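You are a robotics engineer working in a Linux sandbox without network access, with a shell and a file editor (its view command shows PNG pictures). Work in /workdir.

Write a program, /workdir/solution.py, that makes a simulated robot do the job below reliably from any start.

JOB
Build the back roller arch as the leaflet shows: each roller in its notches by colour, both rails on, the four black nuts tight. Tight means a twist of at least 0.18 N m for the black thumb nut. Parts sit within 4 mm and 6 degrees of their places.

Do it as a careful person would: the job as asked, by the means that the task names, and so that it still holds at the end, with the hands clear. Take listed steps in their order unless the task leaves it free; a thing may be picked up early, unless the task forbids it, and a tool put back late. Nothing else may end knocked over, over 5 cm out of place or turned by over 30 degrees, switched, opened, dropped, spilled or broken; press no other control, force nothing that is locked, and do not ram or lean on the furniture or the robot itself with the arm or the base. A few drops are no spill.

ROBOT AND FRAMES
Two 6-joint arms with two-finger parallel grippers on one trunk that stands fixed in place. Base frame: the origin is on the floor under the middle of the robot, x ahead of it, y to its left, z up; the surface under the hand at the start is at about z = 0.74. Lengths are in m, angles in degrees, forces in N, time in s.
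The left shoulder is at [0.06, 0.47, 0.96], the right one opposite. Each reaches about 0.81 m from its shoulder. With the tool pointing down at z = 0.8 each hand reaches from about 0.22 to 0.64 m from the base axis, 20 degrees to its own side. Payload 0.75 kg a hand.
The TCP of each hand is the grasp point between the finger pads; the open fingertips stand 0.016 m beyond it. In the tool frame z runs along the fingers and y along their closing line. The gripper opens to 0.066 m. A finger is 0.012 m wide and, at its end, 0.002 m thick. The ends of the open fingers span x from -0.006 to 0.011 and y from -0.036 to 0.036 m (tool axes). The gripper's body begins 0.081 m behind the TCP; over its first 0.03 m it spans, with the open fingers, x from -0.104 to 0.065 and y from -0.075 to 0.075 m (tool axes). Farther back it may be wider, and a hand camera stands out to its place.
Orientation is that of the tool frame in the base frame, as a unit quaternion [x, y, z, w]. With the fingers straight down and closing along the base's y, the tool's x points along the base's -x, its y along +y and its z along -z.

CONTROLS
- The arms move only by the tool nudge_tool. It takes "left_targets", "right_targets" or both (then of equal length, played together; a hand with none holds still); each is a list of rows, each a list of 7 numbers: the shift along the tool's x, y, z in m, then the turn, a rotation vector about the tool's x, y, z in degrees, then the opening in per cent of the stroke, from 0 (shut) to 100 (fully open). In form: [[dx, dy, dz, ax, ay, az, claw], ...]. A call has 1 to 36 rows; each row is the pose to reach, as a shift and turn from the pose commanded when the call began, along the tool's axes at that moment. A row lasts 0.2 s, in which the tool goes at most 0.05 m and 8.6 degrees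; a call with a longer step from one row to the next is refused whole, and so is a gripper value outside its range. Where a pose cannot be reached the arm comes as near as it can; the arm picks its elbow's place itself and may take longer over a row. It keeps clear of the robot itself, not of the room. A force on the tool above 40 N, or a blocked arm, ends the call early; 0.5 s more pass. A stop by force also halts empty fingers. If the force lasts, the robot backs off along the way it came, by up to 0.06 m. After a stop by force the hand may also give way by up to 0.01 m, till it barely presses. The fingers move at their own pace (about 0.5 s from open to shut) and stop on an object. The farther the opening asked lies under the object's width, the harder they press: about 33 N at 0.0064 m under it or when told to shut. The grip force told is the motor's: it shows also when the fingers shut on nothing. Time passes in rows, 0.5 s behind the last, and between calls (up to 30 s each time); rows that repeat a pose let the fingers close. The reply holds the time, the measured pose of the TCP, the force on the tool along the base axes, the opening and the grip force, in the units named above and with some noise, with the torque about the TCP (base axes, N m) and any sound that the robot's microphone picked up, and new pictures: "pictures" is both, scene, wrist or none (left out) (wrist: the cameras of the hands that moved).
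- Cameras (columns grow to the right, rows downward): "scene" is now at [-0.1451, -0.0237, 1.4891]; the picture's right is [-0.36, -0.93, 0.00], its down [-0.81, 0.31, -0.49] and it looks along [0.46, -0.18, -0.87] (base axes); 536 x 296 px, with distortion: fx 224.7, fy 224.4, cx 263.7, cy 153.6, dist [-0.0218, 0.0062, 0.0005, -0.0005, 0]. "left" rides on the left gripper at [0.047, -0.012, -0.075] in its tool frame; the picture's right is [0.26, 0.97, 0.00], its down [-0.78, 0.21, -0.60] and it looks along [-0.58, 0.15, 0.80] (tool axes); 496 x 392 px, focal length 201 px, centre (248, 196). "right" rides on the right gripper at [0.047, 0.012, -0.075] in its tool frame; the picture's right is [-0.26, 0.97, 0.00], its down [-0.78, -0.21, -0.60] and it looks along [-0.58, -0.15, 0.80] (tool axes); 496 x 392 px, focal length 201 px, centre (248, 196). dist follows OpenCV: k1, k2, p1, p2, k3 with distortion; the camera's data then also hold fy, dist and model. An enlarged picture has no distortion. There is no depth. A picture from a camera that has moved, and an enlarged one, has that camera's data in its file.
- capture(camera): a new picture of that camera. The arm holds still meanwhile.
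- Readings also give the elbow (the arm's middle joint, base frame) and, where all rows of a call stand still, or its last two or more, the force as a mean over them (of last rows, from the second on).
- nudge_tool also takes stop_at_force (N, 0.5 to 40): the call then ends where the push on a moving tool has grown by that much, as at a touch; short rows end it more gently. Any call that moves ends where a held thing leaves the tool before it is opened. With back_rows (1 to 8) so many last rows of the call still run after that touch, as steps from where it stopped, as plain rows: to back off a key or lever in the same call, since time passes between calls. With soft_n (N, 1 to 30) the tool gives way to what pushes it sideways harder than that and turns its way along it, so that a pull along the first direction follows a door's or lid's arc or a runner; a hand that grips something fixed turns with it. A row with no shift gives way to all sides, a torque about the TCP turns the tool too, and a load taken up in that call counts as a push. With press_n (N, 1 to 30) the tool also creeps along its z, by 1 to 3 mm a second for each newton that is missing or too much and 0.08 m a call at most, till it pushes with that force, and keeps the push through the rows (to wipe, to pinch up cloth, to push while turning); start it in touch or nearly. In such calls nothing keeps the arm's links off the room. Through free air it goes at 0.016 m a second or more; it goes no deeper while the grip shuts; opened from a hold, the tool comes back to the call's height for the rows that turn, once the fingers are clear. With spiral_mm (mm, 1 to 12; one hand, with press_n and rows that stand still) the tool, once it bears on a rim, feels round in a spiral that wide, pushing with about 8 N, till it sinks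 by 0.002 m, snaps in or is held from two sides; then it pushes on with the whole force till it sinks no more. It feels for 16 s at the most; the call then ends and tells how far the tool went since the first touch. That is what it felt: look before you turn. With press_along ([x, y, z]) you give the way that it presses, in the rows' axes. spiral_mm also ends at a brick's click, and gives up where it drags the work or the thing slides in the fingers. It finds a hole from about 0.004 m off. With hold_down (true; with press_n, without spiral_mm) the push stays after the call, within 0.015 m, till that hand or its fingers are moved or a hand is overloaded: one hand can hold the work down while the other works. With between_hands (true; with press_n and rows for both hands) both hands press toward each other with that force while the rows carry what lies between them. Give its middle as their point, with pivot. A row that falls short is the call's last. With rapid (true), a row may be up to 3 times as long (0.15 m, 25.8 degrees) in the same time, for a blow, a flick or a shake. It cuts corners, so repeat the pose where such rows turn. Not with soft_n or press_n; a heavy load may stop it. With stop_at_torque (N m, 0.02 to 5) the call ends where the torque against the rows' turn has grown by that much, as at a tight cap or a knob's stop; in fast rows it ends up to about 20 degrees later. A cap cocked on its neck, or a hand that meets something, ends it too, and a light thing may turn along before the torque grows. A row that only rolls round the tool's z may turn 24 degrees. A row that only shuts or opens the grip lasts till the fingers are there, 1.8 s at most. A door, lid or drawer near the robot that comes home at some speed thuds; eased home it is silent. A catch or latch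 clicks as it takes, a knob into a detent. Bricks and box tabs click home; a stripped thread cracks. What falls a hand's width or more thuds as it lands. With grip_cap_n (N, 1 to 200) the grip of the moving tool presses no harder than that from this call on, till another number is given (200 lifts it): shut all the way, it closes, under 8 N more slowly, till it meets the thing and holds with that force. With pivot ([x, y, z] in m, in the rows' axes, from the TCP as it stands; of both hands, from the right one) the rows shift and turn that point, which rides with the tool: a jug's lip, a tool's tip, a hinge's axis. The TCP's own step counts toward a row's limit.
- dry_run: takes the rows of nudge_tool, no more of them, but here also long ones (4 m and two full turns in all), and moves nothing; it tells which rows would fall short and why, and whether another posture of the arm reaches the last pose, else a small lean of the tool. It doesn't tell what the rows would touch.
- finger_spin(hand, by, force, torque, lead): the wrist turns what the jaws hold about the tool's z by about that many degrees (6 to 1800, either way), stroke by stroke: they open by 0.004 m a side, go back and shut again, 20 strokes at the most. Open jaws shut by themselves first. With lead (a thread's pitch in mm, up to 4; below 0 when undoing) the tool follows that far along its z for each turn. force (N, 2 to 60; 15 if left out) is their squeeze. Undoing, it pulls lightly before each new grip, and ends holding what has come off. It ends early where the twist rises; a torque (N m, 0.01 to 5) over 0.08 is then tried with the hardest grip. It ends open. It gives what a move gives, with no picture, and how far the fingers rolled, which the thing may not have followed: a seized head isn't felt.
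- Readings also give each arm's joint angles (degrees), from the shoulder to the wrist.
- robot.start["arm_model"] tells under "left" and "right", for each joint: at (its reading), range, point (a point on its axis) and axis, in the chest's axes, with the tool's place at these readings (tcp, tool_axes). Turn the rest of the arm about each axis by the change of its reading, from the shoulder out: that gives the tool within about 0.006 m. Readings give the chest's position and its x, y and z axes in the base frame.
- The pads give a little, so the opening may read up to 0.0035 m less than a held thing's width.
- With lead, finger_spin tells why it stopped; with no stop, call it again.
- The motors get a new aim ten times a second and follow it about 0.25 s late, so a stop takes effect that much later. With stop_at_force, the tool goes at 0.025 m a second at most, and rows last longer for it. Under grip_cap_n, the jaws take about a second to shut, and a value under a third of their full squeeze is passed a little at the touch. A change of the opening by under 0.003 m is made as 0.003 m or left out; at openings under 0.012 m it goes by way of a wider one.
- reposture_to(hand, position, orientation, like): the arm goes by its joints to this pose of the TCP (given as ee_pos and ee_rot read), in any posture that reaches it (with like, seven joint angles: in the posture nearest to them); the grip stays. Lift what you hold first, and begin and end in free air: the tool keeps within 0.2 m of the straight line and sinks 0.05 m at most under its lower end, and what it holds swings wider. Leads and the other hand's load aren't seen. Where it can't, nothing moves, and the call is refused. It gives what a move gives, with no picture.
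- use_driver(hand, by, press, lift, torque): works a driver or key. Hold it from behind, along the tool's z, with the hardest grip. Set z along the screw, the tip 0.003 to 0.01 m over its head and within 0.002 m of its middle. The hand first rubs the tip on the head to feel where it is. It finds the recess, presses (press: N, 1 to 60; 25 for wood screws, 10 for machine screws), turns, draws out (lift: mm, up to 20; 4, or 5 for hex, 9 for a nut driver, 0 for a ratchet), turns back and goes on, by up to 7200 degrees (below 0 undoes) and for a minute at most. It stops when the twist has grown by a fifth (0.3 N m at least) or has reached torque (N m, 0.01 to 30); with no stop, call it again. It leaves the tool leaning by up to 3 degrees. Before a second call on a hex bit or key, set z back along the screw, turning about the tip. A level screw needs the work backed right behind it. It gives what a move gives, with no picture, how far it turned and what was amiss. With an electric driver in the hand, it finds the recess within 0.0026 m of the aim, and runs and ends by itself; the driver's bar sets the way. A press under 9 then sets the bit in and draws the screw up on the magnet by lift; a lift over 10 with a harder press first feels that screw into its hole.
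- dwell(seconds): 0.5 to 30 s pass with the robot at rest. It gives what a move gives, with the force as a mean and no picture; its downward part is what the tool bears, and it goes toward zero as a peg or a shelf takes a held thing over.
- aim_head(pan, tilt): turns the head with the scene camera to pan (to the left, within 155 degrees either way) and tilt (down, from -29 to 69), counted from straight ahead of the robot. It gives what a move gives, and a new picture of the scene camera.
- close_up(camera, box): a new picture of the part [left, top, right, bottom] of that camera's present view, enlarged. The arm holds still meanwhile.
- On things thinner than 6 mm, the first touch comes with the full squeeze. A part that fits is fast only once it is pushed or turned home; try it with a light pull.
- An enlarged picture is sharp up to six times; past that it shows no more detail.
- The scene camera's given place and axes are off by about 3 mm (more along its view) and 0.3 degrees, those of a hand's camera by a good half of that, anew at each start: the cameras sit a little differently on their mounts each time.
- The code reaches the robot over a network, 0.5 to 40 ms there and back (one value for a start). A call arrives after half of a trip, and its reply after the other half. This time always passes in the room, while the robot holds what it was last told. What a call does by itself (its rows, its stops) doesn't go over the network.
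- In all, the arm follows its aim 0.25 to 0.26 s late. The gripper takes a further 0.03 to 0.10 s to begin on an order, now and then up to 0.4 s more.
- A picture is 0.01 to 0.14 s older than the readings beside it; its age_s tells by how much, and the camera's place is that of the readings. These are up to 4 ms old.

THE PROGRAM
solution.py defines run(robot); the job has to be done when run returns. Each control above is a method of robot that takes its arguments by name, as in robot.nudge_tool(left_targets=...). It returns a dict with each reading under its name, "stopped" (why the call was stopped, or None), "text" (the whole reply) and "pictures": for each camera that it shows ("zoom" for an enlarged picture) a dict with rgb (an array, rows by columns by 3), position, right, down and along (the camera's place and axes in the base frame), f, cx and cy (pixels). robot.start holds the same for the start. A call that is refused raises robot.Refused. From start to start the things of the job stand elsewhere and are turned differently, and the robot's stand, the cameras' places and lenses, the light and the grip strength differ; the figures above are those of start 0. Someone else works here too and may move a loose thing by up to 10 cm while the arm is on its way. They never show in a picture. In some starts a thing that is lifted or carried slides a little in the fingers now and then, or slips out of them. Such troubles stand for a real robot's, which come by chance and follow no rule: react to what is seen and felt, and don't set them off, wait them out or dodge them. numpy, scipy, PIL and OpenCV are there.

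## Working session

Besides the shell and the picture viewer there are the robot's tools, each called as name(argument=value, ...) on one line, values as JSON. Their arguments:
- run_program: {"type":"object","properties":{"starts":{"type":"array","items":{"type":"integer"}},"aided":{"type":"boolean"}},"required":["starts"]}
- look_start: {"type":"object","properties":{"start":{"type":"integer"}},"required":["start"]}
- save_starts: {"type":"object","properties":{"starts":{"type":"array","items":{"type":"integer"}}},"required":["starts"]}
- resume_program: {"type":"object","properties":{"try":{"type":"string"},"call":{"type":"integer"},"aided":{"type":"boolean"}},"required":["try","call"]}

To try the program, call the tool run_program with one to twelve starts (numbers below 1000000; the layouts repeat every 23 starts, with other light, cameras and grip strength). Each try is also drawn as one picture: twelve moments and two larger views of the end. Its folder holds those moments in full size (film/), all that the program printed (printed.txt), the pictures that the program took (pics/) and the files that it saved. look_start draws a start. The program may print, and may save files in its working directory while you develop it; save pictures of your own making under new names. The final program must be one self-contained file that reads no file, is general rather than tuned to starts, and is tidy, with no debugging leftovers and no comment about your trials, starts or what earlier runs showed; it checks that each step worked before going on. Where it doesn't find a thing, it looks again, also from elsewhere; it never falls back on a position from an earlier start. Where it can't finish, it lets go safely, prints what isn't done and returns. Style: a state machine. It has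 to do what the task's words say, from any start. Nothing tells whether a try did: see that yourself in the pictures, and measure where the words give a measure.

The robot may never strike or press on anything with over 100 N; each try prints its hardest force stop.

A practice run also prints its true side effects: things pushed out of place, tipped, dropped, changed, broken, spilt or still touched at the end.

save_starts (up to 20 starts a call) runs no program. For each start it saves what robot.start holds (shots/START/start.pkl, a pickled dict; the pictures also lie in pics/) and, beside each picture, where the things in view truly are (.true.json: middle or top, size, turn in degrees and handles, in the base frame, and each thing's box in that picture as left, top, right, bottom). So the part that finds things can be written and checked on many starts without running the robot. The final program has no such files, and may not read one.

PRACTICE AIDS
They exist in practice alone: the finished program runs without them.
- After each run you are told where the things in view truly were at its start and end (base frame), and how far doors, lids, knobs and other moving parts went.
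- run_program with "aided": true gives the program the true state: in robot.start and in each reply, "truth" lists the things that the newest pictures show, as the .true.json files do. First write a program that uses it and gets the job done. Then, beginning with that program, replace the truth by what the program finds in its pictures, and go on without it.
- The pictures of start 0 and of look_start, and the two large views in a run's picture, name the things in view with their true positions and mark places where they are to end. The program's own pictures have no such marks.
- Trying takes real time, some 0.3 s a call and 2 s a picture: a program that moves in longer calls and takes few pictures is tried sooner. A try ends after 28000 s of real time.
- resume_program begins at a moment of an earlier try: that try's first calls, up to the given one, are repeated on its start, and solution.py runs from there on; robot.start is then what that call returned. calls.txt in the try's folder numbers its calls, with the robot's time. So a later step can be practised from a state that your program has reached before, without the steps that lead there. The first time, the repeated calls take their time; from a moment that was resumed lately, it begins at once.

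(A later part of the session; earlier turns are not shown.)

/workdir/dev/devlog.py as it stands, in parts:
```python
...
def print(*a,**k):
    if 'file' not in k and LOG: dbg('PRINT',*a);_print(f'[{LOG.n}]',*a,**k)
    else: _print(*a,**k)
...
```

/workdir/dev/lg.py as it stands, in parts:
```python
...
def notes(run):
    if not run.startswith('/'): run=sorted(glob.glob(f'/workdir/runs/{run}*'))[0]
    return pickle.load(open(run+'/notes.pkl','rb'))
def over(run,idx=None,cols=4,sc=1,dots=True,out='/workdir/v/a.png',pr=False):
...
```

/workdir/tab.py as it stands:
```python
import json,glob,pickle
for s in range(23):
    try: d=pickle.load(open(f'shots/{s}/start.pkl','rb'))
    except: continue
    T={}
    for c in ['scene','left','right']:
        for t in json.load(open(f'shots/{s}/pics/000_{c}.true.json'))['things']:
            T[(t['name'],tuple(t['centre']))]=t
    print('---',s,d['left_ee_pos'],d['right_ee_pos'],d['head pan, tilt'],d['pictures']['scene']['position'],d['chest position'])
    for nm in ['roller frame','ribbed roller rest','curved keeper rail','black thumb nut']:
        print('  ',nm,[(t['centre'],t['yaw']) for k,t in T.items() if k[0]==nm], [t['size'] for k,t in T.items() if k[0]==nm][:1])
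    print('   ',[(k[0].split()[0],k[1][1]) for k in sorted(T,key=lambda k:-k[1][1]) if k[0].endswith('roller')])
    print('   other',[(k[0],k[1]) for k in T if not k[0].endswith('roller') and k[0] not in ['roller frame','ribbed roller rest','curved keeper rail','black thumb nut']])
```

```bash
cd /workdir/dev; sed -n 318,375p p7_skills.py; cat lg.py; cat ed.py; cat e_rol.py; ls /workdir /workdir/runs | head -80; nproc; free -g
```

```text
            if self.press_on(1, 0.006, 0.011):
                return self.press_on(0, 0.002, 0.003)
        return False

    def work(self, seats):
        self.plan(seats)
        arm, part = self.arm, self.part
        self.pick(lambda place: place @ self.grip)
        self.lift(0.03)
        self.swing_round(self.over_seat(0.05, 0.055))
        self.watch()
        self.bring_watcher()
        self.watch_both(close=True)
        if not any(self.thread() for _ in range(5)):
            raise Trouble("the rail does not go over the studs")
        self.let_go()
        part.put(self.place, IN_SEAT[RAIL])
        self.seat.tried = True
        arm.go(raised(arm.pose, 0.05))
        views = self.bench.look(arm, self.watcher)
        part.put(self.lengthwise(self.seat, arm), IN_SEAT[RAIL], self.frame)
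        quality = self.bench.track(views, part, STILL, spread(5, (4, 2, 2)))
        if not quality > SURE or np.abs(self.hole_misses()).max() > 0.004:
            self.lose("does not lie on its wall")
        self.leave_seated()

    def swing_round(self, target):
        """Turns the rail where it is clear of the leaflet, then carries it to the target."""
        arm = self.arm
        start, end = (arm.above(tool) for tool in (arm.pose, target))
        nearer = min((start, end), key=lambda tool: tool[0, 3])[:3, 3] - (0.015, 0, 0)
        stops = [start, pose(nearer, start[:3, :3]), pose(nearer, end[:3, :3])]
        arm.follow([q for a, b in zip([arm.pose] + stops, stops) for q in arm.straight(a, b, 0.022)])
        arm.travel(target, 0.025)


class NutFit(Skill):
    """Sets a nut on a stud, runs it down stroke by stroke and tightens it."""
    WIDTH, OPENING, RELEASE = 0.0245, 0.042, 0.035
    GRIP_POINT = np.array([0, 0, 0.010])
    STUD = (FRAME.STUD_TOP - FRAME.FLAT - RAIL.THICK) * MM
    LEAD, TIGHT = 1 * MM, 0.28

    def knob_grip(self, place, heading, pitch):
        return tool_pose(apply(place, self.GRIP_POINT), heading, pitch)

    def headings(self, arm, place, pitch):
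        """The range of headings through which an arm can turn a nut at this place, from the highest down."""
        points, middle = self.bench.obstacles(), arm.bearing(place[:3, 3])

        def fine(turn):
            tool = self.knob_grip(place, middle + turn, pitch)
            return arm.strain(tool) < 0.33 and not GRIPPER_BODY.holds(apply(inv(tool), points)).any()

        ends = [list(itertools.takewhile(fine, way * np.arange(0, 111, 5) * DEG)) for way in (1, -1)]
        return (middle + ends[0][-1], ends[0][-1] - ends[1][-1]) if ends[0] else (middle, 0)

    def best_stroke(self, arm, place):
import pickle,cv2,numpy as np,glob
def load(run):
    if not run.startswith('/'): run=sorted(glob.glob(f'/workdir/runs/{run}*'))[0]
    L=pickle.load(open(run+'/log.pkl','rb'))
    for e in L:
        for c,p in e[2].get('pictures',{}).items():
            if 'rgb' in p and p['rgb'].ndim<3: p['rgb']=cv2.imdecode(p['rgb'],cv2.IMREAD_COLOR)
    return L
def pic(L,i): return list(L[i][2]['pictures'].values())[0]
def mont(ims,cols,out='/workdir/v/a.png',sc=1,labels=None):
    o=[]
    for k,im in enumerate(ims):
        im=np.ascontiguousarray(im[...,::-1])
        if sc!=1: im=cv2.resize(im,None,fx=sc,fy=sc,interpolation=cv2.INTER_CUBIC if sc>1 else cv2.INTER_AREA)
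        if labels is not None: cv2.putText(im,str(labels[k]),(3,14),cv2.FONT_HERSHEY_SIMPLEX,0.5,(0,255,255),1)
        o.append(im)
    h=max(i.shape[0] for i in o); w=max(i.shape[1] for i in o)
    rows=(len(o)+cols-1)//cols
    M=np.zeros((rows*h,cols*w,3),np.uint8)
    for k,i in enumerate(o): M[k//cols*h:k//cols*h+i.shape[0],k%cols*w:k%cols*w+i.shape[1]]=i
    cv2.imwrite(out,M)
def show(L,idx,cols=4,sc=1,out='/workdir/v/a.png'):
    mont([pic(L,i)['rgb'] for i in idx],cols,out,sc,idx)
def notes(run):
    if not run.startswith('/'): run=sorted(glob.glob(f'/workdir/runs/{run}*'))[0]
    return pickle.load(open(run+'/notes.pkl','rb'))
def over(run,idx=None,cols=4,sc=1,dots=True,out='/workdir/v/a.png',pr=False):
    L=load(run);N=notes(run);ims=[]
    allp=[i for i,e in enumerate(L) if e[0] in('capture','close_up')]
    if idx is None: idx=allp
    elif isinstance(idx,tuple): idx=[i for i in allp if idx[0]<=i<=idx[1]]
    for i in idx:
        im=pic(L,i)['rgb'];im=cv2.resize(im,None,fx=sc,fy=sc,interpolation=cv2.INTER_CUBIC if sc>=1 else cv2.INTER_AREA);y=28
        for n in {(m[2],m[4]>0,round(float(m[5][:,0].mean())/60) if 'roller' in m[2] or 'nut' in m[2] else 0):m for m in N if m[0]=='fit' and m[1]==i}.values():
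            if True:
                col=(0,255,0) if n[3]>.5 else (255,0,0)
                if pr: print(i,n[2],round(n[3],2),n[4],n[6].round(1),n[7].round(2))
                if dots:
                    for u in n[5]*sc-.5: cv2.circle(im,(int(u[0]*16),int(u[1]*16)),8,col,-1,cv2.LINE_AA,4)
                    cv2.putText(im,f'{n[2][:7]} {n[3]:.2f}',(3,y),cv2.FONT_HERSHEY_SIMPLEX,0.38,col,1);y+=12
        ims.append(im)
    mont(ims,cols,out,1,idx)
if __name__=='__main__':
    import sys;np.set_printoptions(suppress=True,linewidth=200)
    over(sys.argv[1],*[eval(a) for a in sys.argv[2:]])
def sub(f,*pairs):
    s=open(f).read()
    for a,b in zip(pairs[::2],pairs[1::2]):
        assert s.count(a)==1,(f,s.count(a),a)
        s=s.replace(a,b)
    open(f,'w').write(s)
def between(f,a,b,new):
    s=open(f).read();assert s.count(a)==1,(f,s.count(a),a);i=s.index(a);j=s.index(b,i+1) if b else len(s)
    open(f,'w').write(s[:i]+new+s[j:])

def main(robot):
    job=Job(robot);del job.bench.stages[3:]
    job.PATIENCE=5
    job.run();print('t',LOG.t)
/workdir:
dev
mont.py
pics
runs
shots
solution.py
start0
tab.py
v

/workdir/runs:
002_start1
004_start0
004_start1
005_start0
006_start0
007_start0
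007_start5
008_start101
008_start3
008_start40
009_start0
010_start14
010_start17
010_start19
010_start2
010_start20
010_start21
010_start7
010_start9
011_start1
012_start3
013_start3
014_start26
015_start26
016_start1
016_start3
016_start6
016_start9
017_start1
017_start3
017_start6
017_start9
018_start1
018_start6
018_start9
019_start1
019_start6
019_start9
2
               total        used        free      shared  buff/cache   available
Mem:               3           0           3           0           0           3
Swap:              0           0           0
```

View /workdir/start0/pics/000_scene.png

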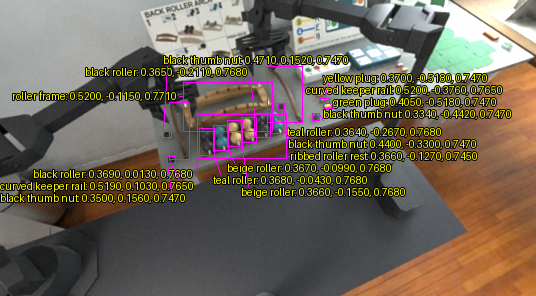

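```bash
cd /workdir; ls runs/017_start1 runs/017_start1/film runs/019_start1; python3 tab.py | head -60; cat shots/9/pics/*scene*.true.json | head -c 2500
```

```text
runs/017_start1:
calls.txt
dbg.txt
film
film.png
log.pkl
notes.pkl
pics
printed.txt
solution.py

runs/017_start1/film:
00_0s.png
01_51s.png
02_122s.png
03_207s.png
04_340s.png
05_490s.png
06_747s.png
07_932s.png
08_1151s.png
09_1422s.png
10_1854s.png
11_2201s.png

runs/019_start1:
calls.txt
dbg.txt
film
film.png
log.pkl
notes.pkl
pics
printed.txt
solution.py
--- 0 [0.3472, 0.0595, 0.9646] [0.394, -0.2288, 1.0144] [-21.0, 60.3] [-0.1451 -0.0237  1.4891] [-0.0001, -0.0001, 0.96]
   roller frame [([0.52, -0.115, 0.771], -90.0)] [[0.36, 0.128, 0.062]]
   ribbed roller rest [([0.366, -0.127, 0.745], -91.0)] [[0.344, 0.1, 0.01]]
   curved keeper rail [([0.519, 0.103, 0.765], 0.0), ([0.52, -0.376, 0.765], 0.0)] [[0.36, 0.016, 0.051]]
   black thumb nut [([0.35, 0.156, 0.747], 55.0), ([0.471, 0.152, 0.747], -51.0), ([0.334, -0.442, 0.747], -178.0), ([0.44, -0.33, 0.747], 2.0)] [[0.026, 0.026, 0.014]]
    [('black', 0.013), ('teal', -0.043), ('beige', -0.099), ('beige', -0.155), ('black', -0.211), ('teal', -0.267)]
   other [('green plug', (0.405, -0.518, 0.747)), ('yellow plug', (0.37, -0.518, 0.747))]
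--- 1 [0.3481, 0.0492, 1.0107] [0.4224, -0.2571, 0.9956] [3.1, 52.4] [-0.1323  0.004   1.4989] [0.0002, -0.0001, 0.9599]
   roller frame [([0.574, -0.106, 0.771], -89.0)] [[0.36, 0.128, 0.062]]
   ribbed roller rest [([0.364, -0.097, 0.745], -90.0)] [[0.344, 0.1, 0.01]]
   curved keeper rail [([0.513, 0.114, 0.765], 3.0), ([0.494, -0.358, 0.765], -13.0)] [[0.36, 0.016, 0.051]]
   black thumb nut [([0.484, 0.171, 0.747], 135.0), ([0.628, 0.167, 0.747], 179.0), ([0.433, -0.444, 0.747], 111.0), ([0.63, -0.45, 0.747], 137.0)] [[0.026, 0.026, 0.014]]
    [('black', 0.043), ('teal', -0.013), ('beige', -0.069), ('beige', -0.125), ('black', -0.181), ('teal', -0.237)]
   other [('green plug', (0.405, -0.518, 0.747)), ('orange plug', (0.44, -0.518, 0.747))]
--- 2 [0.3489, 0.0448, 0.9643] [0.3489, -0.2297, 1.0289] [5.0, 45.0] [-0.126  0.007  1.509] [-0.0, 0.0, 0.9601]
   roller frame [([0.609, -0.108, 0.771], -95.0)] [[0.36, 0.128, 0.062]]
   ribbed roller rest [([0.413, -0.129, 0.745], -86.0)] [[0.344, 0.1, 0.01]]
   curved keeper rail [([0.555, 0.1, 0.765], 0.0), ([0.535, -0.328, 0.765], 0.0)] [[0.36, 0.016, 0.051]]
   black thumb nut [([0.401, 0.152, 0.747], 58.0), ([0.683, 0.145, 0.747], 172.0), ([0.432, -0.376, 0.747], 68.0), ([0.49, -0.427, 0.747], -152.0)] [[0.026, 0.026, 0.014]]
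    [('black', 0.011), ('teal', -0.045), ('beige', -0.101), ('beige', -0.157), ('black', -0.213), ('teal', -0.269)]
   other [('blue plug', (0.385, -0.518, 0.747)), ('yellow plug', (0.42, -0.518, 0.747))]
--- 3 [0.2627, 0.1217, 1.0686] [0.3278, -0.1298, 1.022] [13.0, 54.7] [-0.1365  0.0163  1.496 ] [-0.0001, -0.0002, 0.9598]
   roller frame [([0.555, -0.006, 0.771], -88.0)] [[0.36, 0.128, 0.062]]
   ribbed roller rest [([0.397, 0.002, 0.745], -91.0)] [[0.344, 0.1, 0.01]]
   curved keeper rail [([0.514, 0.205, 0.765], -1.0), ([0.483, -0.218, 0.765], 0.0)] [[0.36, 0.016, 0.051]]
   black thumb nut [([0.496, 0.257, 0.747], 113.0), ([0.608, 0.25, 0.747], 99.0), ([0.464, -0.295, 0.747], -173.0), ([0.649, -0.263, 0.747], 144.0)] [[0.026, 0.026, 0.014]]
    [('black', 0.142), ('teal', 0.086), ('beige', 0.03), ('beige', -0.026), ('black', -0.082), ('teal', -0.138)]
   other [('blue plug', (0.335, -0.418, 0.747)), ('yellow plug', (0.37, -0.418, 0.747))]
--- 4 [0.2779, 0.0791, 1.0737] [0.4151, -0.2687, 0.9878] [-18.4, 44.8] [-0.1296 -0.0258  1.5094] [0.0, -0.0001, 0.9601]
   roller frame [([0.589, -0.122, 0.771], -87.0)] [[0.36, 0.128, 0.062]]
   ribbed roller rest [([0.368, -0.116, 0.745], -89.0)] [[0.344, 0.1, 0.01]]
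   curved keeper rail [([0.491, 0.093, 0.765], 2.0), ([0.51, -0.353, 0.765], 2.0)] [[0.36, 0.016, 0.051]]
   black thumb nut [([0.366, 0.148, 0.747], -49.0), ([0.655, 0.145, 0.747], 37.0), ([0.515, -0.431, 0.747], -41.0), ([0.611, -0.431, 0.747], -140.0)] [[0.026, 0.026, 0.014]]
    [('black', 0.024), ('teal', -0.032), ('beige', -0.088), ('beige', -0.144), ('black', -0.2), ('teal', -0.256)]
   other [('green plug', (0.405, -0.518, 0.747)), ('orange plug', (0.44, -0.518, 0.747))]
--- 5 [0.3461, 0.2339, 1.0178] [0.334, -0.1123, 1.0343] [-10.8, 55.9] [-0.1371 -0.0134  1.4945] [-0.0001, 0.0001, 0.9599]
   roller frame [([0.599, 0.038, 0.771], -100.0)] [[0.36, 0.128, 0.062]]
   ribbed roller rest [([0.404, 0.047, 0.745], -95.0)] [[0.344, 0.1, 0.01]]
   curved keeper rail [([0.496, 0.256, 0.765], 0.0), ([0.523, -0.19, 0.765], 0.0)] [[0.36, 0.016, 0.051]]
   black thumb nut [([0.357, 0.301, 0.747], 148.0), ([0.617, 0.311, 0.747], 122.0), ([0.582, -0.231, 0.747], -50.0)] [[0.026, 0.026, 0.014]]
    [('black', 0.187), ('teal', 0.131), ('beige', 0.075), ('beige', 0.019), ('black', -0.036), ('teal', -0.092)]
   other [('blue plug', (0.335, -0.368, 0.747)), ('yellow plug', (0.37, -0.368, 0.747)), ('green plug', (0.405, -0.368, 0.747))]
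--- 6 [0.3251, 0.1379, 1.0358] [0.3678, -0.1962, 1.0148] [-11.4, 53.0] [-0.1343 -0.0147  1.4982] [0.0001, -0.0001, 0.9599]
   roller frame [([0.568, -0.009, 0.771], -93.0)] [[0.36, 0.128, 0.062]]
   ribbed roller rest [([0.39, -0.012, 0.745], -88.0)] [[0.344, 0.1, 0.01]]
   curved keeper rail [([0.505, 0.2, 0.765], 0.0), ([0.522, -0.265, 0.765], -6.0)] [[0.36, 0.016, 0.051]]
   black thumb nut [([0.399, 0.241, 0.747], 17.0), ([0.589, 0.246, 0.747], -9.0), ([0.381, -0.343, 0.747], 27.0), ([0.497, -0.34, 0.747], 64.0)] [[0.026, 0.026, 0.014]]
    [('black', 0.128), ('teal', 0.072), ('beige', 0.016), ('beige', -0.04), ('black', -0.096), ('teal', -0.152)]
   other [('yellow plug', (0.37, -0.418, 0.747)), ('green plug', (0.405, -0.418, 0.747))]
--- 7 [0.3282, 0.1293, 0.9965] [0.2997, -0.1864, 1.0895] [-12.7, 51.4] [-0.1332 -0.0167  1.5003] [-0.0, -0.0001, 0.9598]
   roller frame [([0.58, -0.073, 0.771], -97.0)] [[0.36, 0.128, 0.062]]
   ribbed roller rest [([0.391, -0.065, 0.745], -91.0)] [[0.344, 0.1, 0.01]]
   curved keeper rail [([0.523, 0.147, 0.765], 1.0), ([0.494, -0.301, 0.765], 2.0)] [[0.36, 0.016, 0.051]]
   black thumb nut [([0.443, 0.206, 0.747], -162.0), ([0.662, 0.205, 0.747], -149.0), ([0.473, -0.362, 0.747], 100.0), ([0.743, -0.295, 0.747], -178.0)] [[0.026, 0.026, 0.014]]
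    [('black', 0.075), ('teal', 0.019), ('beige', -0.037), ('beige', -0.093), ('black', -0.149), ('teal', -0.205)]
   other [('blue plug', (0.335, -0.468, 0.747)), ('yellow plug', (0.37, -0.468, 0.747))]
--- 8 [0.3451, 0.071, 1.0132] [0.3795, -0.3115, 1.0182] [-17.2, 52.4] [-0.1357 -0.022   1.4989] [-0.0001, 0.0, 0.9597]
   roller frame [([0.563, -0.124, 0.771], -82.0)] [[0.36, 0.128, 0.062]]
   ribbed roller rest [([0.358, -0.1, 0.745], -89.0)] [[0.344, 0.1, 0.01]]
   curved keeper rail [([0.51, 0.102, 0.765], 0.0), ([0.488, -0.334, 0.765], 0.0)] [[0.36, 0.016, 0.051]]
{"time_s": 0.0, "things": [{"name": "roller frame", "centre": [0.617, -0.132, 0.771], "size": [0.36, 0.128, 0.062], "yaw": -90.0, "tilt": 0, "foot_top_z": [0.74, 0.802], "box": [237, 127, 312, 157]}, {"name": "beige roller", "centre": [0.434, -0.074, 0.768], "size": [0.044, 0.124, 0.043], "yaw": -87.0, "tilt": 0, "foot_top_z": [0.746, 0.789], "box": [259, 160, 271, 184]}, {"name": "teal roller", "centre": [0.443, -0.242, 0.768], "size": [0.044, 0.124, 0.043], "yaw": -87.0, "tilt": 0, "foot_top_z": [0.746, 0.789], "box": [297, 156, 310, 179]}, {"name": "black roller", "centre": [0.428, 0.037, 0.768], "size": [0.044, 0.124, 0.043], "yaw": -87.0, "tilt": 0, "foot_top_z": [0.746, 0.789], "box": [233, 163, 245, 188]}, {"name": "black roller", "centre": [0.44, -0.186, 0.768], "size": [0.044, 0.124, 0.043], "yaw": -87.0, "tilt": 0, "foot_top_z": [0.746, 0.789], "box": [284, 158, 297, 181]}, {"name": "teal roller", "centre": [0.431, -0.018, 0.768], "size": [0.044, 0.124, 0.043], "yaw": -87.0, "tilt": 0, "foot_top_z": [0.746, 0.789], "box": [247, 162, 258, 186]}, {"name": "beige roller", "centre": [0.437, -0.13, 0.768], "size": [0.044, 0.124, 0.043], "yaw": -87.0, "tilt": 0, "foot_top_z": [0.746, 0.789], "box": [271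, 159, 284, 183]}, {"name": "curved keeper rail", "centre": [0.561, 0.112, 0.765], "size": [0.36, 0.016, 0.051], "yaw": 1.0, "tilt": 0, "foot_top_z": [0.74, 0.791], "box": [219, 149, 224, 189]}, {"name": "curved keeper rail", "centre": [0.549, -0.341, 0.765], "size": [0.36, 0.016, 0.051], "yaw": 1.0, "tilt": 0, "foot_top_z": [0.74, 0.791], "box": [306, 126, 332, 183]}, {"name": "black thumb nut", "centre": [0.488, 0.16, 0.747], "size": [0.026, 0.026, 0.014], "yaw": -107.0, "tilt": 0, "foot_top_z": [0.74, 0.754], "box": [208, 166, 214, 172]}, {"name": "black thumb nut", "centre": [0.562, 0.164, 0.747], "size": [0.026, 0.026, 0.014], "yaw": 110.0, "tilt": 0, "foot_top_z": [0.74, 0.754]}, {"name": "black thumb nut", "centre": [0.481, -0.395, 0.747], "size": [0.026, 0.026, 0.014], "yaw": 151.0, "tilt": 0, "foot_top_z": [0.74, 0.754], "box": [330, 158, 336, 163]}, {"name": "black thumb nut", "centre": [0.651, -0.398, 0.747], "size": [0.026, 0.026, 0.014], "yaw": 140.0, "tilt": 0, "foot_top_z": [0.74, 0.754]}, {"name": "ribbed roller rest", "centre": [0.436, -0.102, 0.745], "size": [0.344, 0.1, 0.01], "yaw": -87.0, "tilt": 0, "foot_top_z": [0.74, 0.75], "box": [231, 162, 313, 189]}, {"name": "blue plug", "centre": [0.385, -0.518, 0.747], "size": [0.014, 0.014,Traceback (most recent call last):
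  File "/workdir/tab.py", line 9, in <module>
    print('---',s,d['left_ee_pos'],d['right_ee_pos'],d['head pan, tilt'],d['pictures']['scene']['position'],d['chest position'])
    ~~~~~^^^^^^^^^^^^^^^^^^^^^^^^^^^^^^^^^^^^^^^^^^^^^^^^^^^^^^^^^^^^^^^^^^^^^^^^^^^^^^^^^^^^^^^^^^^^^^^^^^^^^^^^^^^^^^^^^^^^^^^
BrokenPipeError: [Errno 32] Broken pipe
```

View /workdir/runs/017_start1/film.png

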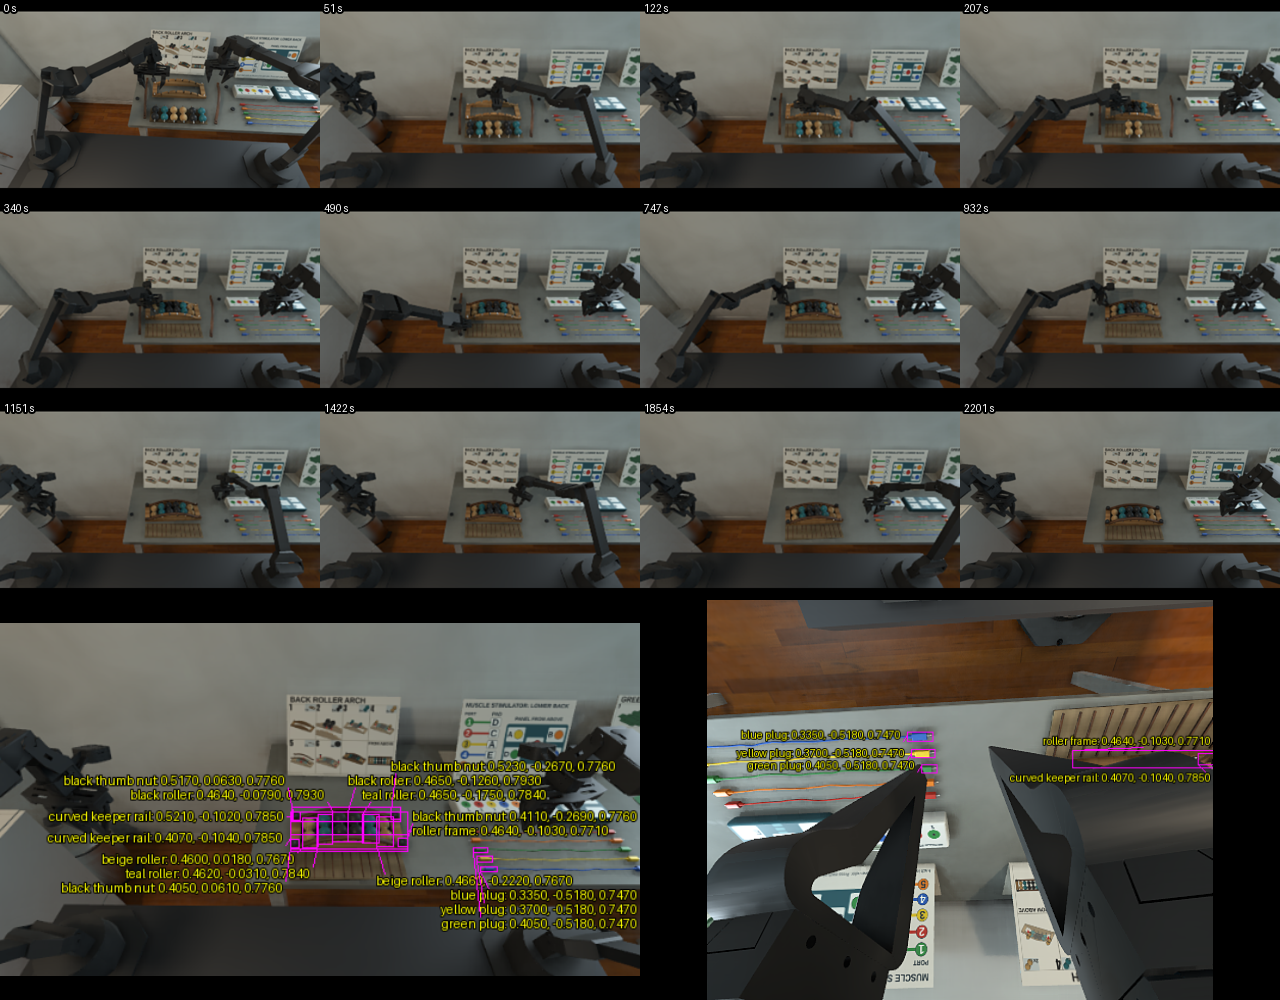

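```bash
cd /workdir; cat dev/drops.py; for r in 017_start1 017_start3 017_start6 017_start9 019_start9; do echo == $r; cat runs/$r/printed.txt | head -20; done
```

```text
import sys
from lg import *
ims=[];lab=[]
for run in sys.argv[1:]:
    L=load(run)
    P=[i for i,e in enumerate(L) if e[0] in('capture','close_up')]
    for i,(n,kw,r) in enumerate(L):
        if r.get('stopped') and 'left the tool' in r['stopped']:
            side='left' if 'left_targets' in kw else 'right'
            print(run,i,r['stopped'][:30],len(kw[side+'_targets']),'rows; pos',L[i-1][2].get(side+'_ee_pos'),r[side+'_ee_pos'],'gap',r[side+'_finger_gap'],[l for l in r['text'].split('\n') if 'sound' in l or 'thud' in l])
            b=[p for p in P if p<i][-1];a=[p for p in P if p>i][:3]
            for p in [b]+a: ims.append(pic(L,p)['rgb']);lab.append(f'{run} {p}')
mont([cv2.resize(m,None,fx=496/m.shape[1],fy=496/m.shape[1]) for m in ims],4,labels=lab)
== 017_start1
[127]    !! stopped 127 stopped in row 9 (right hand): the held thing left the tool; the commanded pose is now the measured one
[127] Trouble: stopped in row 9 (right hand): the held thing left the tool; the commanded pose is now the measured one
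[250] Trouble: the rail does not lie on its wall
[562]    !! stopped 562 stopped in row 3 (left hand): the torque grew by the amount asked; the commanded pose is now the measured one
[700]    !! stopped 700 stopped in row 35 (right hand): the torque grew by the amount asked; the commanded pose is now the measured one
[747]    !! stopped 747 stopped in row 19 (left hand): the torque grew by the amount asked; the commanded pose is now the measured one
[851]    !! stopped 851 stopped in row 12 (left hand): the torque grew by the amount asked; the commanded pose is now the measured one
[988]    !! stopped 988 stopped in row 15 (right hand): the torque grew by the amount asked; the commanded pose is now the measured one
[1001] The arch is built.
[1001] t 2201.4 cpu 136
== 017_start3
[357] Trouble: the rail does not lie on its wall
[539]    !! stopped 539 stopped in row 29 (left hand): the torque grew by the amount asked; the commanded pose is now the measured one
[573] Trouble: the nut is not where it was
[744]    !! stopped 744 stopped in row 5 (right hand): the torque grew by the amount asked; the commanded pose is now the measured one
[898]    !! stopped 898 stopped in row 29 (left hand): the torque grew by the amount asked; the commanded pose is now the measured one
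[1043]    !! stopped 1043 stopped in row 15 (right hand): the torque grew by the amount asked; the commanded pose is now the measured one
[1075] The arch is built.
[1075] t 2277.7 cpu 159
== 017_start6
[68]    !! stopped 68 stopped in row 8 (right hand): the held thing left the tool; the commanded pose is now the measured one
[68] Trouble: stopped in row 8 (right hand): the held thing left the tool; the commanded pose is now the measured one
[205] Trouble: the beige roller lies beside its notches
[235] Trouble: the beige roller lies beside its notches
[255] Trouble: the beige roller is not between the fingers
[280] Trouble: a pose is out of reach
[375]    !! stopped 375 stopped in row 5 (left hand): the held thing left the tool; the commanded pose is now the measured one
[375] Trouble: stopped in row 5 (left hand): the held thing left the tool; the commanded pose is now the measured one
[486]    !! stopped 486 stopped in row 4 (left hand): the torque grew by the amount asked; the commanded pose is now the measured one
[494]    !! stopped 494 stopped in row 3 (left hand): the torque grew by the amount asked; the commanded pose is now the measured one
[614]    !! stopped 614 stopped in row 26 (left hand): the torque grew by the amount asked; the commanded pose is now the measured one
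[666]    !! stopped 666 stopped in row 3 (right hand): the torque grew by the amount asked; the commanded pose is now the measured one
[675] Trouble: the nut is not on its stud
[692] Trouble: the nut is not on its stud
[702] Trouble: the nut is not where it was
[888]    !! stopped 888 stopped in row 19 (right hand): the torque grew by the amount asked; the commanded pose is now the measured one
[939]    !! stopped 939 stopped in row 12 (left hand): the torque grew by the amount asked; the commanded pose is now the measured one
[1039]    !! stopped 1039 stopped in row 22 (left hand): the torque grew by the amount asked; the commanded pose is now the measured one
[1198]    !! stopped 1198 stopped in row 34 (right hand): the torque grew by the amount asked; the commanded pose is now the measured one
[1215] The arch is built.
== 017_start9
[121]    !! stopped 121 stopped in row 4 (left hand): the held thing left the tool; the commanded pose is now the measured one
[121] Trouble: stopped in row 4 (left hand): the held thing left the tool; the commanded pose is now the measured one
[141] Trouble: no way to reach the left teal roller
[159] Trouble: no way to reach the left teal roller
[168] Trouble: the teal roller is not where it was
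[177] Trouble: the teal roller is not where it was
[187] Trouble: the teal roller is not where it was
[239] Trouble: the teal roller does not go into its notches
[306] Trouble: no way to reach the left beige roller
[311] Trouble: no way to reach the left beige roller
[315] Trouble: no way to reach the left beige roller
[319] Trouble: no way to reach the left beige roller
[323] Trouble: no way to reach the left beige roller
[327] Trouble: no way to reach the left beige roller
[331] Trouble: no way to reach the left beige roller
[331] Not done: left beige roller, far rail, near rail, far left nut, far right nut, near left nut, near right nut
[331] t 626.2 cpu 98
== 019_start9
[66] Trouble: a pose is out of reach
[85] Trouble: a pose is out of reach
[108] Trouble: a pose is out of reach
[118] Trouble: the black roller is not where it was
[127] Trouble: the black roller is not where it was
[129] Not done: left black roller, left teal roller, right teal roller, left beige roller, right beige roller, far rail, near rail, far left nut, far right nut, near left nut, near right nut
[129] t 273.1
```

```bash
cd /workdir/dev; cat > q1.py <<'E'
import sys,collections
from lg import *
np.set_printoptions(precision=2,suppress=True,linewidth=200)
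for run in sys.argv[1:]:
    N=notes(run);D=collections.defaultdict(list)
    for n in N:
        if n[0]=='track': D[(n[2],n[5])].append((n[3],n[1]))
    print('==',run)
    for k,v in sorted(D.items()):
        q=np.array([x[0] for x in v]);ok=~np.isnan(q)
        if k[1]!='loose' or k[0]=='frame': print(' ',k,len(q),'nan',(~ok).sum(),np.percentile(q[ok],[0,10,50]) if ok.any() else '',[(x[1],round(x[0],2)) for x in v if x[0]<0.55][:8])
E
python3 q1.py 017_start1 017_start3 019_start1 019_start6; grep -n -B6 "does not lie" ../runs/017_start1/dbg.txt | cut -c1-220
```

```text
== 017_start1
  ('beige roller', 'held') 8 nan 0 [0.76 0.78 0.82] []
  ('beige roller', 'seated') 2 nan 0 [0.79 0.8  0.83] []
  ('black roller', 'held') 8 nan 0 [0.75 0.76 0.81] []
  ('black roller', 'seated') 2 nan 0 [0.68 0.69 0.73] []
  ('frame', 'held') 1 nan 0 [0.84 0.84 0.84] []
  ('frame', 'loose') 212 nan 18 [0.67 0.76 0.8 ] []
  ('nut', 'held') 34 nan 0 [0.71 0.75 0.84] []
  ('rail', 'held') 23 nan 0 [0.67 0.73 0.77] []
  ('rail', 'seated') 2 nan 0 [0.7  0.7  0.72] []
  ('teal roller', 'held') 8 nan 0 [0.77 0.77 0.81] []
  ('teal roller', 'seated') 2 nan 0 [0.66 0.67 0.71] []
== 017_start3
  ('beige roller', 'held') 8 nan 0 [0.79 0.8  0.82] []
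  ('beige roller', 'seated') 2 nan 0 [0.84 0.84 0.85] []
  ('black roller', 'held') 8 nan 0 [0.71 0.72 0.79] []
  ('black roller', 'seated') 2 nan 0 [0.7  0.71 0.73] []
  ('frame', 'held') 1 nan 0 [0.8 0.8 0.8] []
  ('frame', 'loose') 223 nan 19 [0.64 0.73 0.79] []
  ('nut', 'held') 27 nan 0 [0.72 0.73 0.81] []
  ('rail', 'held') 42 nan 0 [0.68 0.7  0.74] []
  ('rail', 'seated') 2 nan 0 [0.7  0.72 0.78] []
  ('teal roller', 'held') 8 nan 0 [0.73 0.74 0.79] []
  ('teal roller', 'seated') 2 nan 0 [0.79 0.79 0.8 ] []
== 019_start1
  ('beige roller', 'held') 8 nan 0 [0.82 0.84 0.86] []
  ('beige roller', 'seated') 2 nan 0 [0.77 0.77 0.8 ] []
  ('black roller', 'held') 8 nan 0 [0.76 0.78 0.82] []
  ('black roller', 'seated') 2 nan 0 [0.66 0.66 0.67] []
  ('frame', 'held') 1 nan 0 [0.83 0.83 0.83] []
  ('frame', 'loose') 58 nan 0 [0.7  0.76 0.81] []
  ('teal roller', 'held') 8 nan 0 [0.81 0.82 0.86] []
  ('teal roller', 'seated') 2 nan 0 [0.75 0.76 0.79] []
== 019_start6
  ('beige roller', 'held') 8 nan 0 [0.72 0.74 0.79] []
  ('beige roller', 'seated') 2 nan 0 [0.71 0.73 0.8 ] []
  ('black roller', 'held') 8 nan 0 [0.63 0.68 0.81] []
  ('black roller', 'seated') 2 nan 0 [0.68 0.69 0.74] []
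  ('frame', 'held') 1 nan 0 [0.78 0.78 0.78] []
  ('frame', 'loose') 58 nan 1 [0.59 0.68 0.78] []
  ('teal roller', 'held') 8 nan 0 [0.73 0.76 0.86] []
  ('teal roller', 'seated') 2 nan 0 [0.79 0.81 0.85] []
90-[229 t427] Skill.follow_held [0.8  0.74] in hand [ 2.42 -0.06 -0.66] d [ 0.1  0.   0.  -0.1 -0.   0. ] miss [-1.5  0.  25.3 -1.5  0.  30. ]
91-[233 t429] Skill.follow_held [0.8  0.75] in hand [ 2.45 -0.06 -0.74] d [ 0.1  0.2 -0.2 -0.1 -0.1 -0.1] miss [ 0.5  0.5 23.9  0.4 -0.4 30.4]
92-[236 t432] Skill.follow_held [0.8  0.82] in hand [ 2.29 -0.09 -0.31] d [-0.5 -0.3  0.1  0.7  0.1  0.1] miss [-0.9 -1.2 12.9 -1.2 -0.1 26.3]
93-[239 t435] Skill.follow_held [0.81 0.69] in hand [ 2.32 -0.09 -0.39] d [ 0.1  0.4  0.  -0.4 -0.  -0.1] miss [-0.1  0.3  9.3 -0.5  0.5 24.9]
94-[242 t438] Skill.follow_held [0.8  0.78] in hand [ 2.2  -0.14 -0.03] d [-0.4 -0.1 -0.   0.7  0.1  0.1] miss [-1.8 -0.9  7.5 -1.8  1.3 11.8]
95-[245 t441] Skill.follow_held [0.8 0.8] in hand [ 2.12 -0.14  0.14] d [-0.3 -0.2  0.4  0.4  0.2  0.1] miss [-0.6 -0.8  3.  -0.6 -0.7  2.1]
96:[250 t447] PRINT Trouble: the rail does not lie on its wall
```

```bash
cd /workdir/dev; python3 - <<'E'
from lg import *
np.set_printoptions(precision=2,suppress=True,linewidth=200)
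for run,a in (('017_start1',250),('017_start3',357)):
    for n in notes(run):
        if n[0]=='fit' and a-1<=n[1]<=a and n[2]=='rail': print(run,n[1],round(n[3],2),n[4],n[6].round(1),n[7].round(2))
        if n[0]=='track' and a-1<=n[1]<=a: print(run,'track',n[1:])
over('017_start1',[249,250],2,1.4)
E
```

```text
017_start1 track (250, 'frame', np.float64(0.7964206724768408), array([ 0.03,  0.08,  0.  , -0.  , -0.  , -0.08]), 'loose')
017_start1 249 0.77 65 [-0.  -0.5 -0.   0.3 -0.   0. ] [0.19 0.32 0.29 0.31 0.07 0.11]
017_start1 250 0.58 212 [ 0.1  0.3  0.1  0.1  0.  -0.1] [0.21 0.15 0.21 0.23 0.06 0.05]
017_start1 250 0.74 154 [-10.6  -1.9   2.3  -1.    3.5  -0. ] [1.84 0.35 1.02 0.48 0.46 0.1 ]
017_start1 249 0.58 43 [ 0.7  0.7  0.9  0.2 -0.4  0. ] [0.91 0.21 0.37 0.29 0.38 0.08]
017_start1 track (250, 'rail', np.float64(0.6965265635602161), array([-9.97, -1.54,  2.91, -0.8 ,  3.09,  0.07]), 'seated')
017_start3 356 0.84 50 [ 0.6 -0.1  0.  -0.   0.   0. ] [0.14 0.39 0.29 0.33 0.07 0.13]
017_start3 357 0.74 104 [-0.2  0.5  0.2 -0.1  0.   0.1] [0.18 0.21 0.17 0.28 0.05 0.08]
017_start3 357 0.76 102 [-0.2  0.6  0.  -0.4  0.  -0. ] [0.27 0.36 0.2  0.33 0.05 0.12]
017_start3 356 0.82 50 [ 0.4  0.1  0.2  0.  -0.   0. ] [0.13 0.24 0.25 0.27 0.06 0.08]
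017_start3 track (357, 'frame', np.float64(0.7564706674159444), array([ 0.06, -0.08,  0.01, -0.01,  0.  , -0.03]), 'loose')
017_start3 356 0.82 66 [ 0.2  0.1  0.1 -0.4  0.  -0.2] [0.15 0.31 0.26 0.3  0.06 0.1 ]
017_start3 357 0.71 165 [-0.  -0.3 -0.1 -0.3 -0.   0.1] [0.19 0.14 0.19 0.21 0.05 0.05]
017_start3 357 0.89 158 [-0.9  1.5 -4.   0.7  1.5  0.5] [1.81 0.28 0.96 0.41 0.44 0.08]
017_start3 356 0.73 37 [ 0.2 -1.1 -0.3 -1.2  0.1 -0.3] [0.41 0.21 0.46 0.26 0.26 0.06]
017_start3 track (357, 'rail', np.float64(0.8499861759751977), array([-0.65,  0.48, -4.42, -0.48,  1.52,  0.3 ]), 'seated')
```

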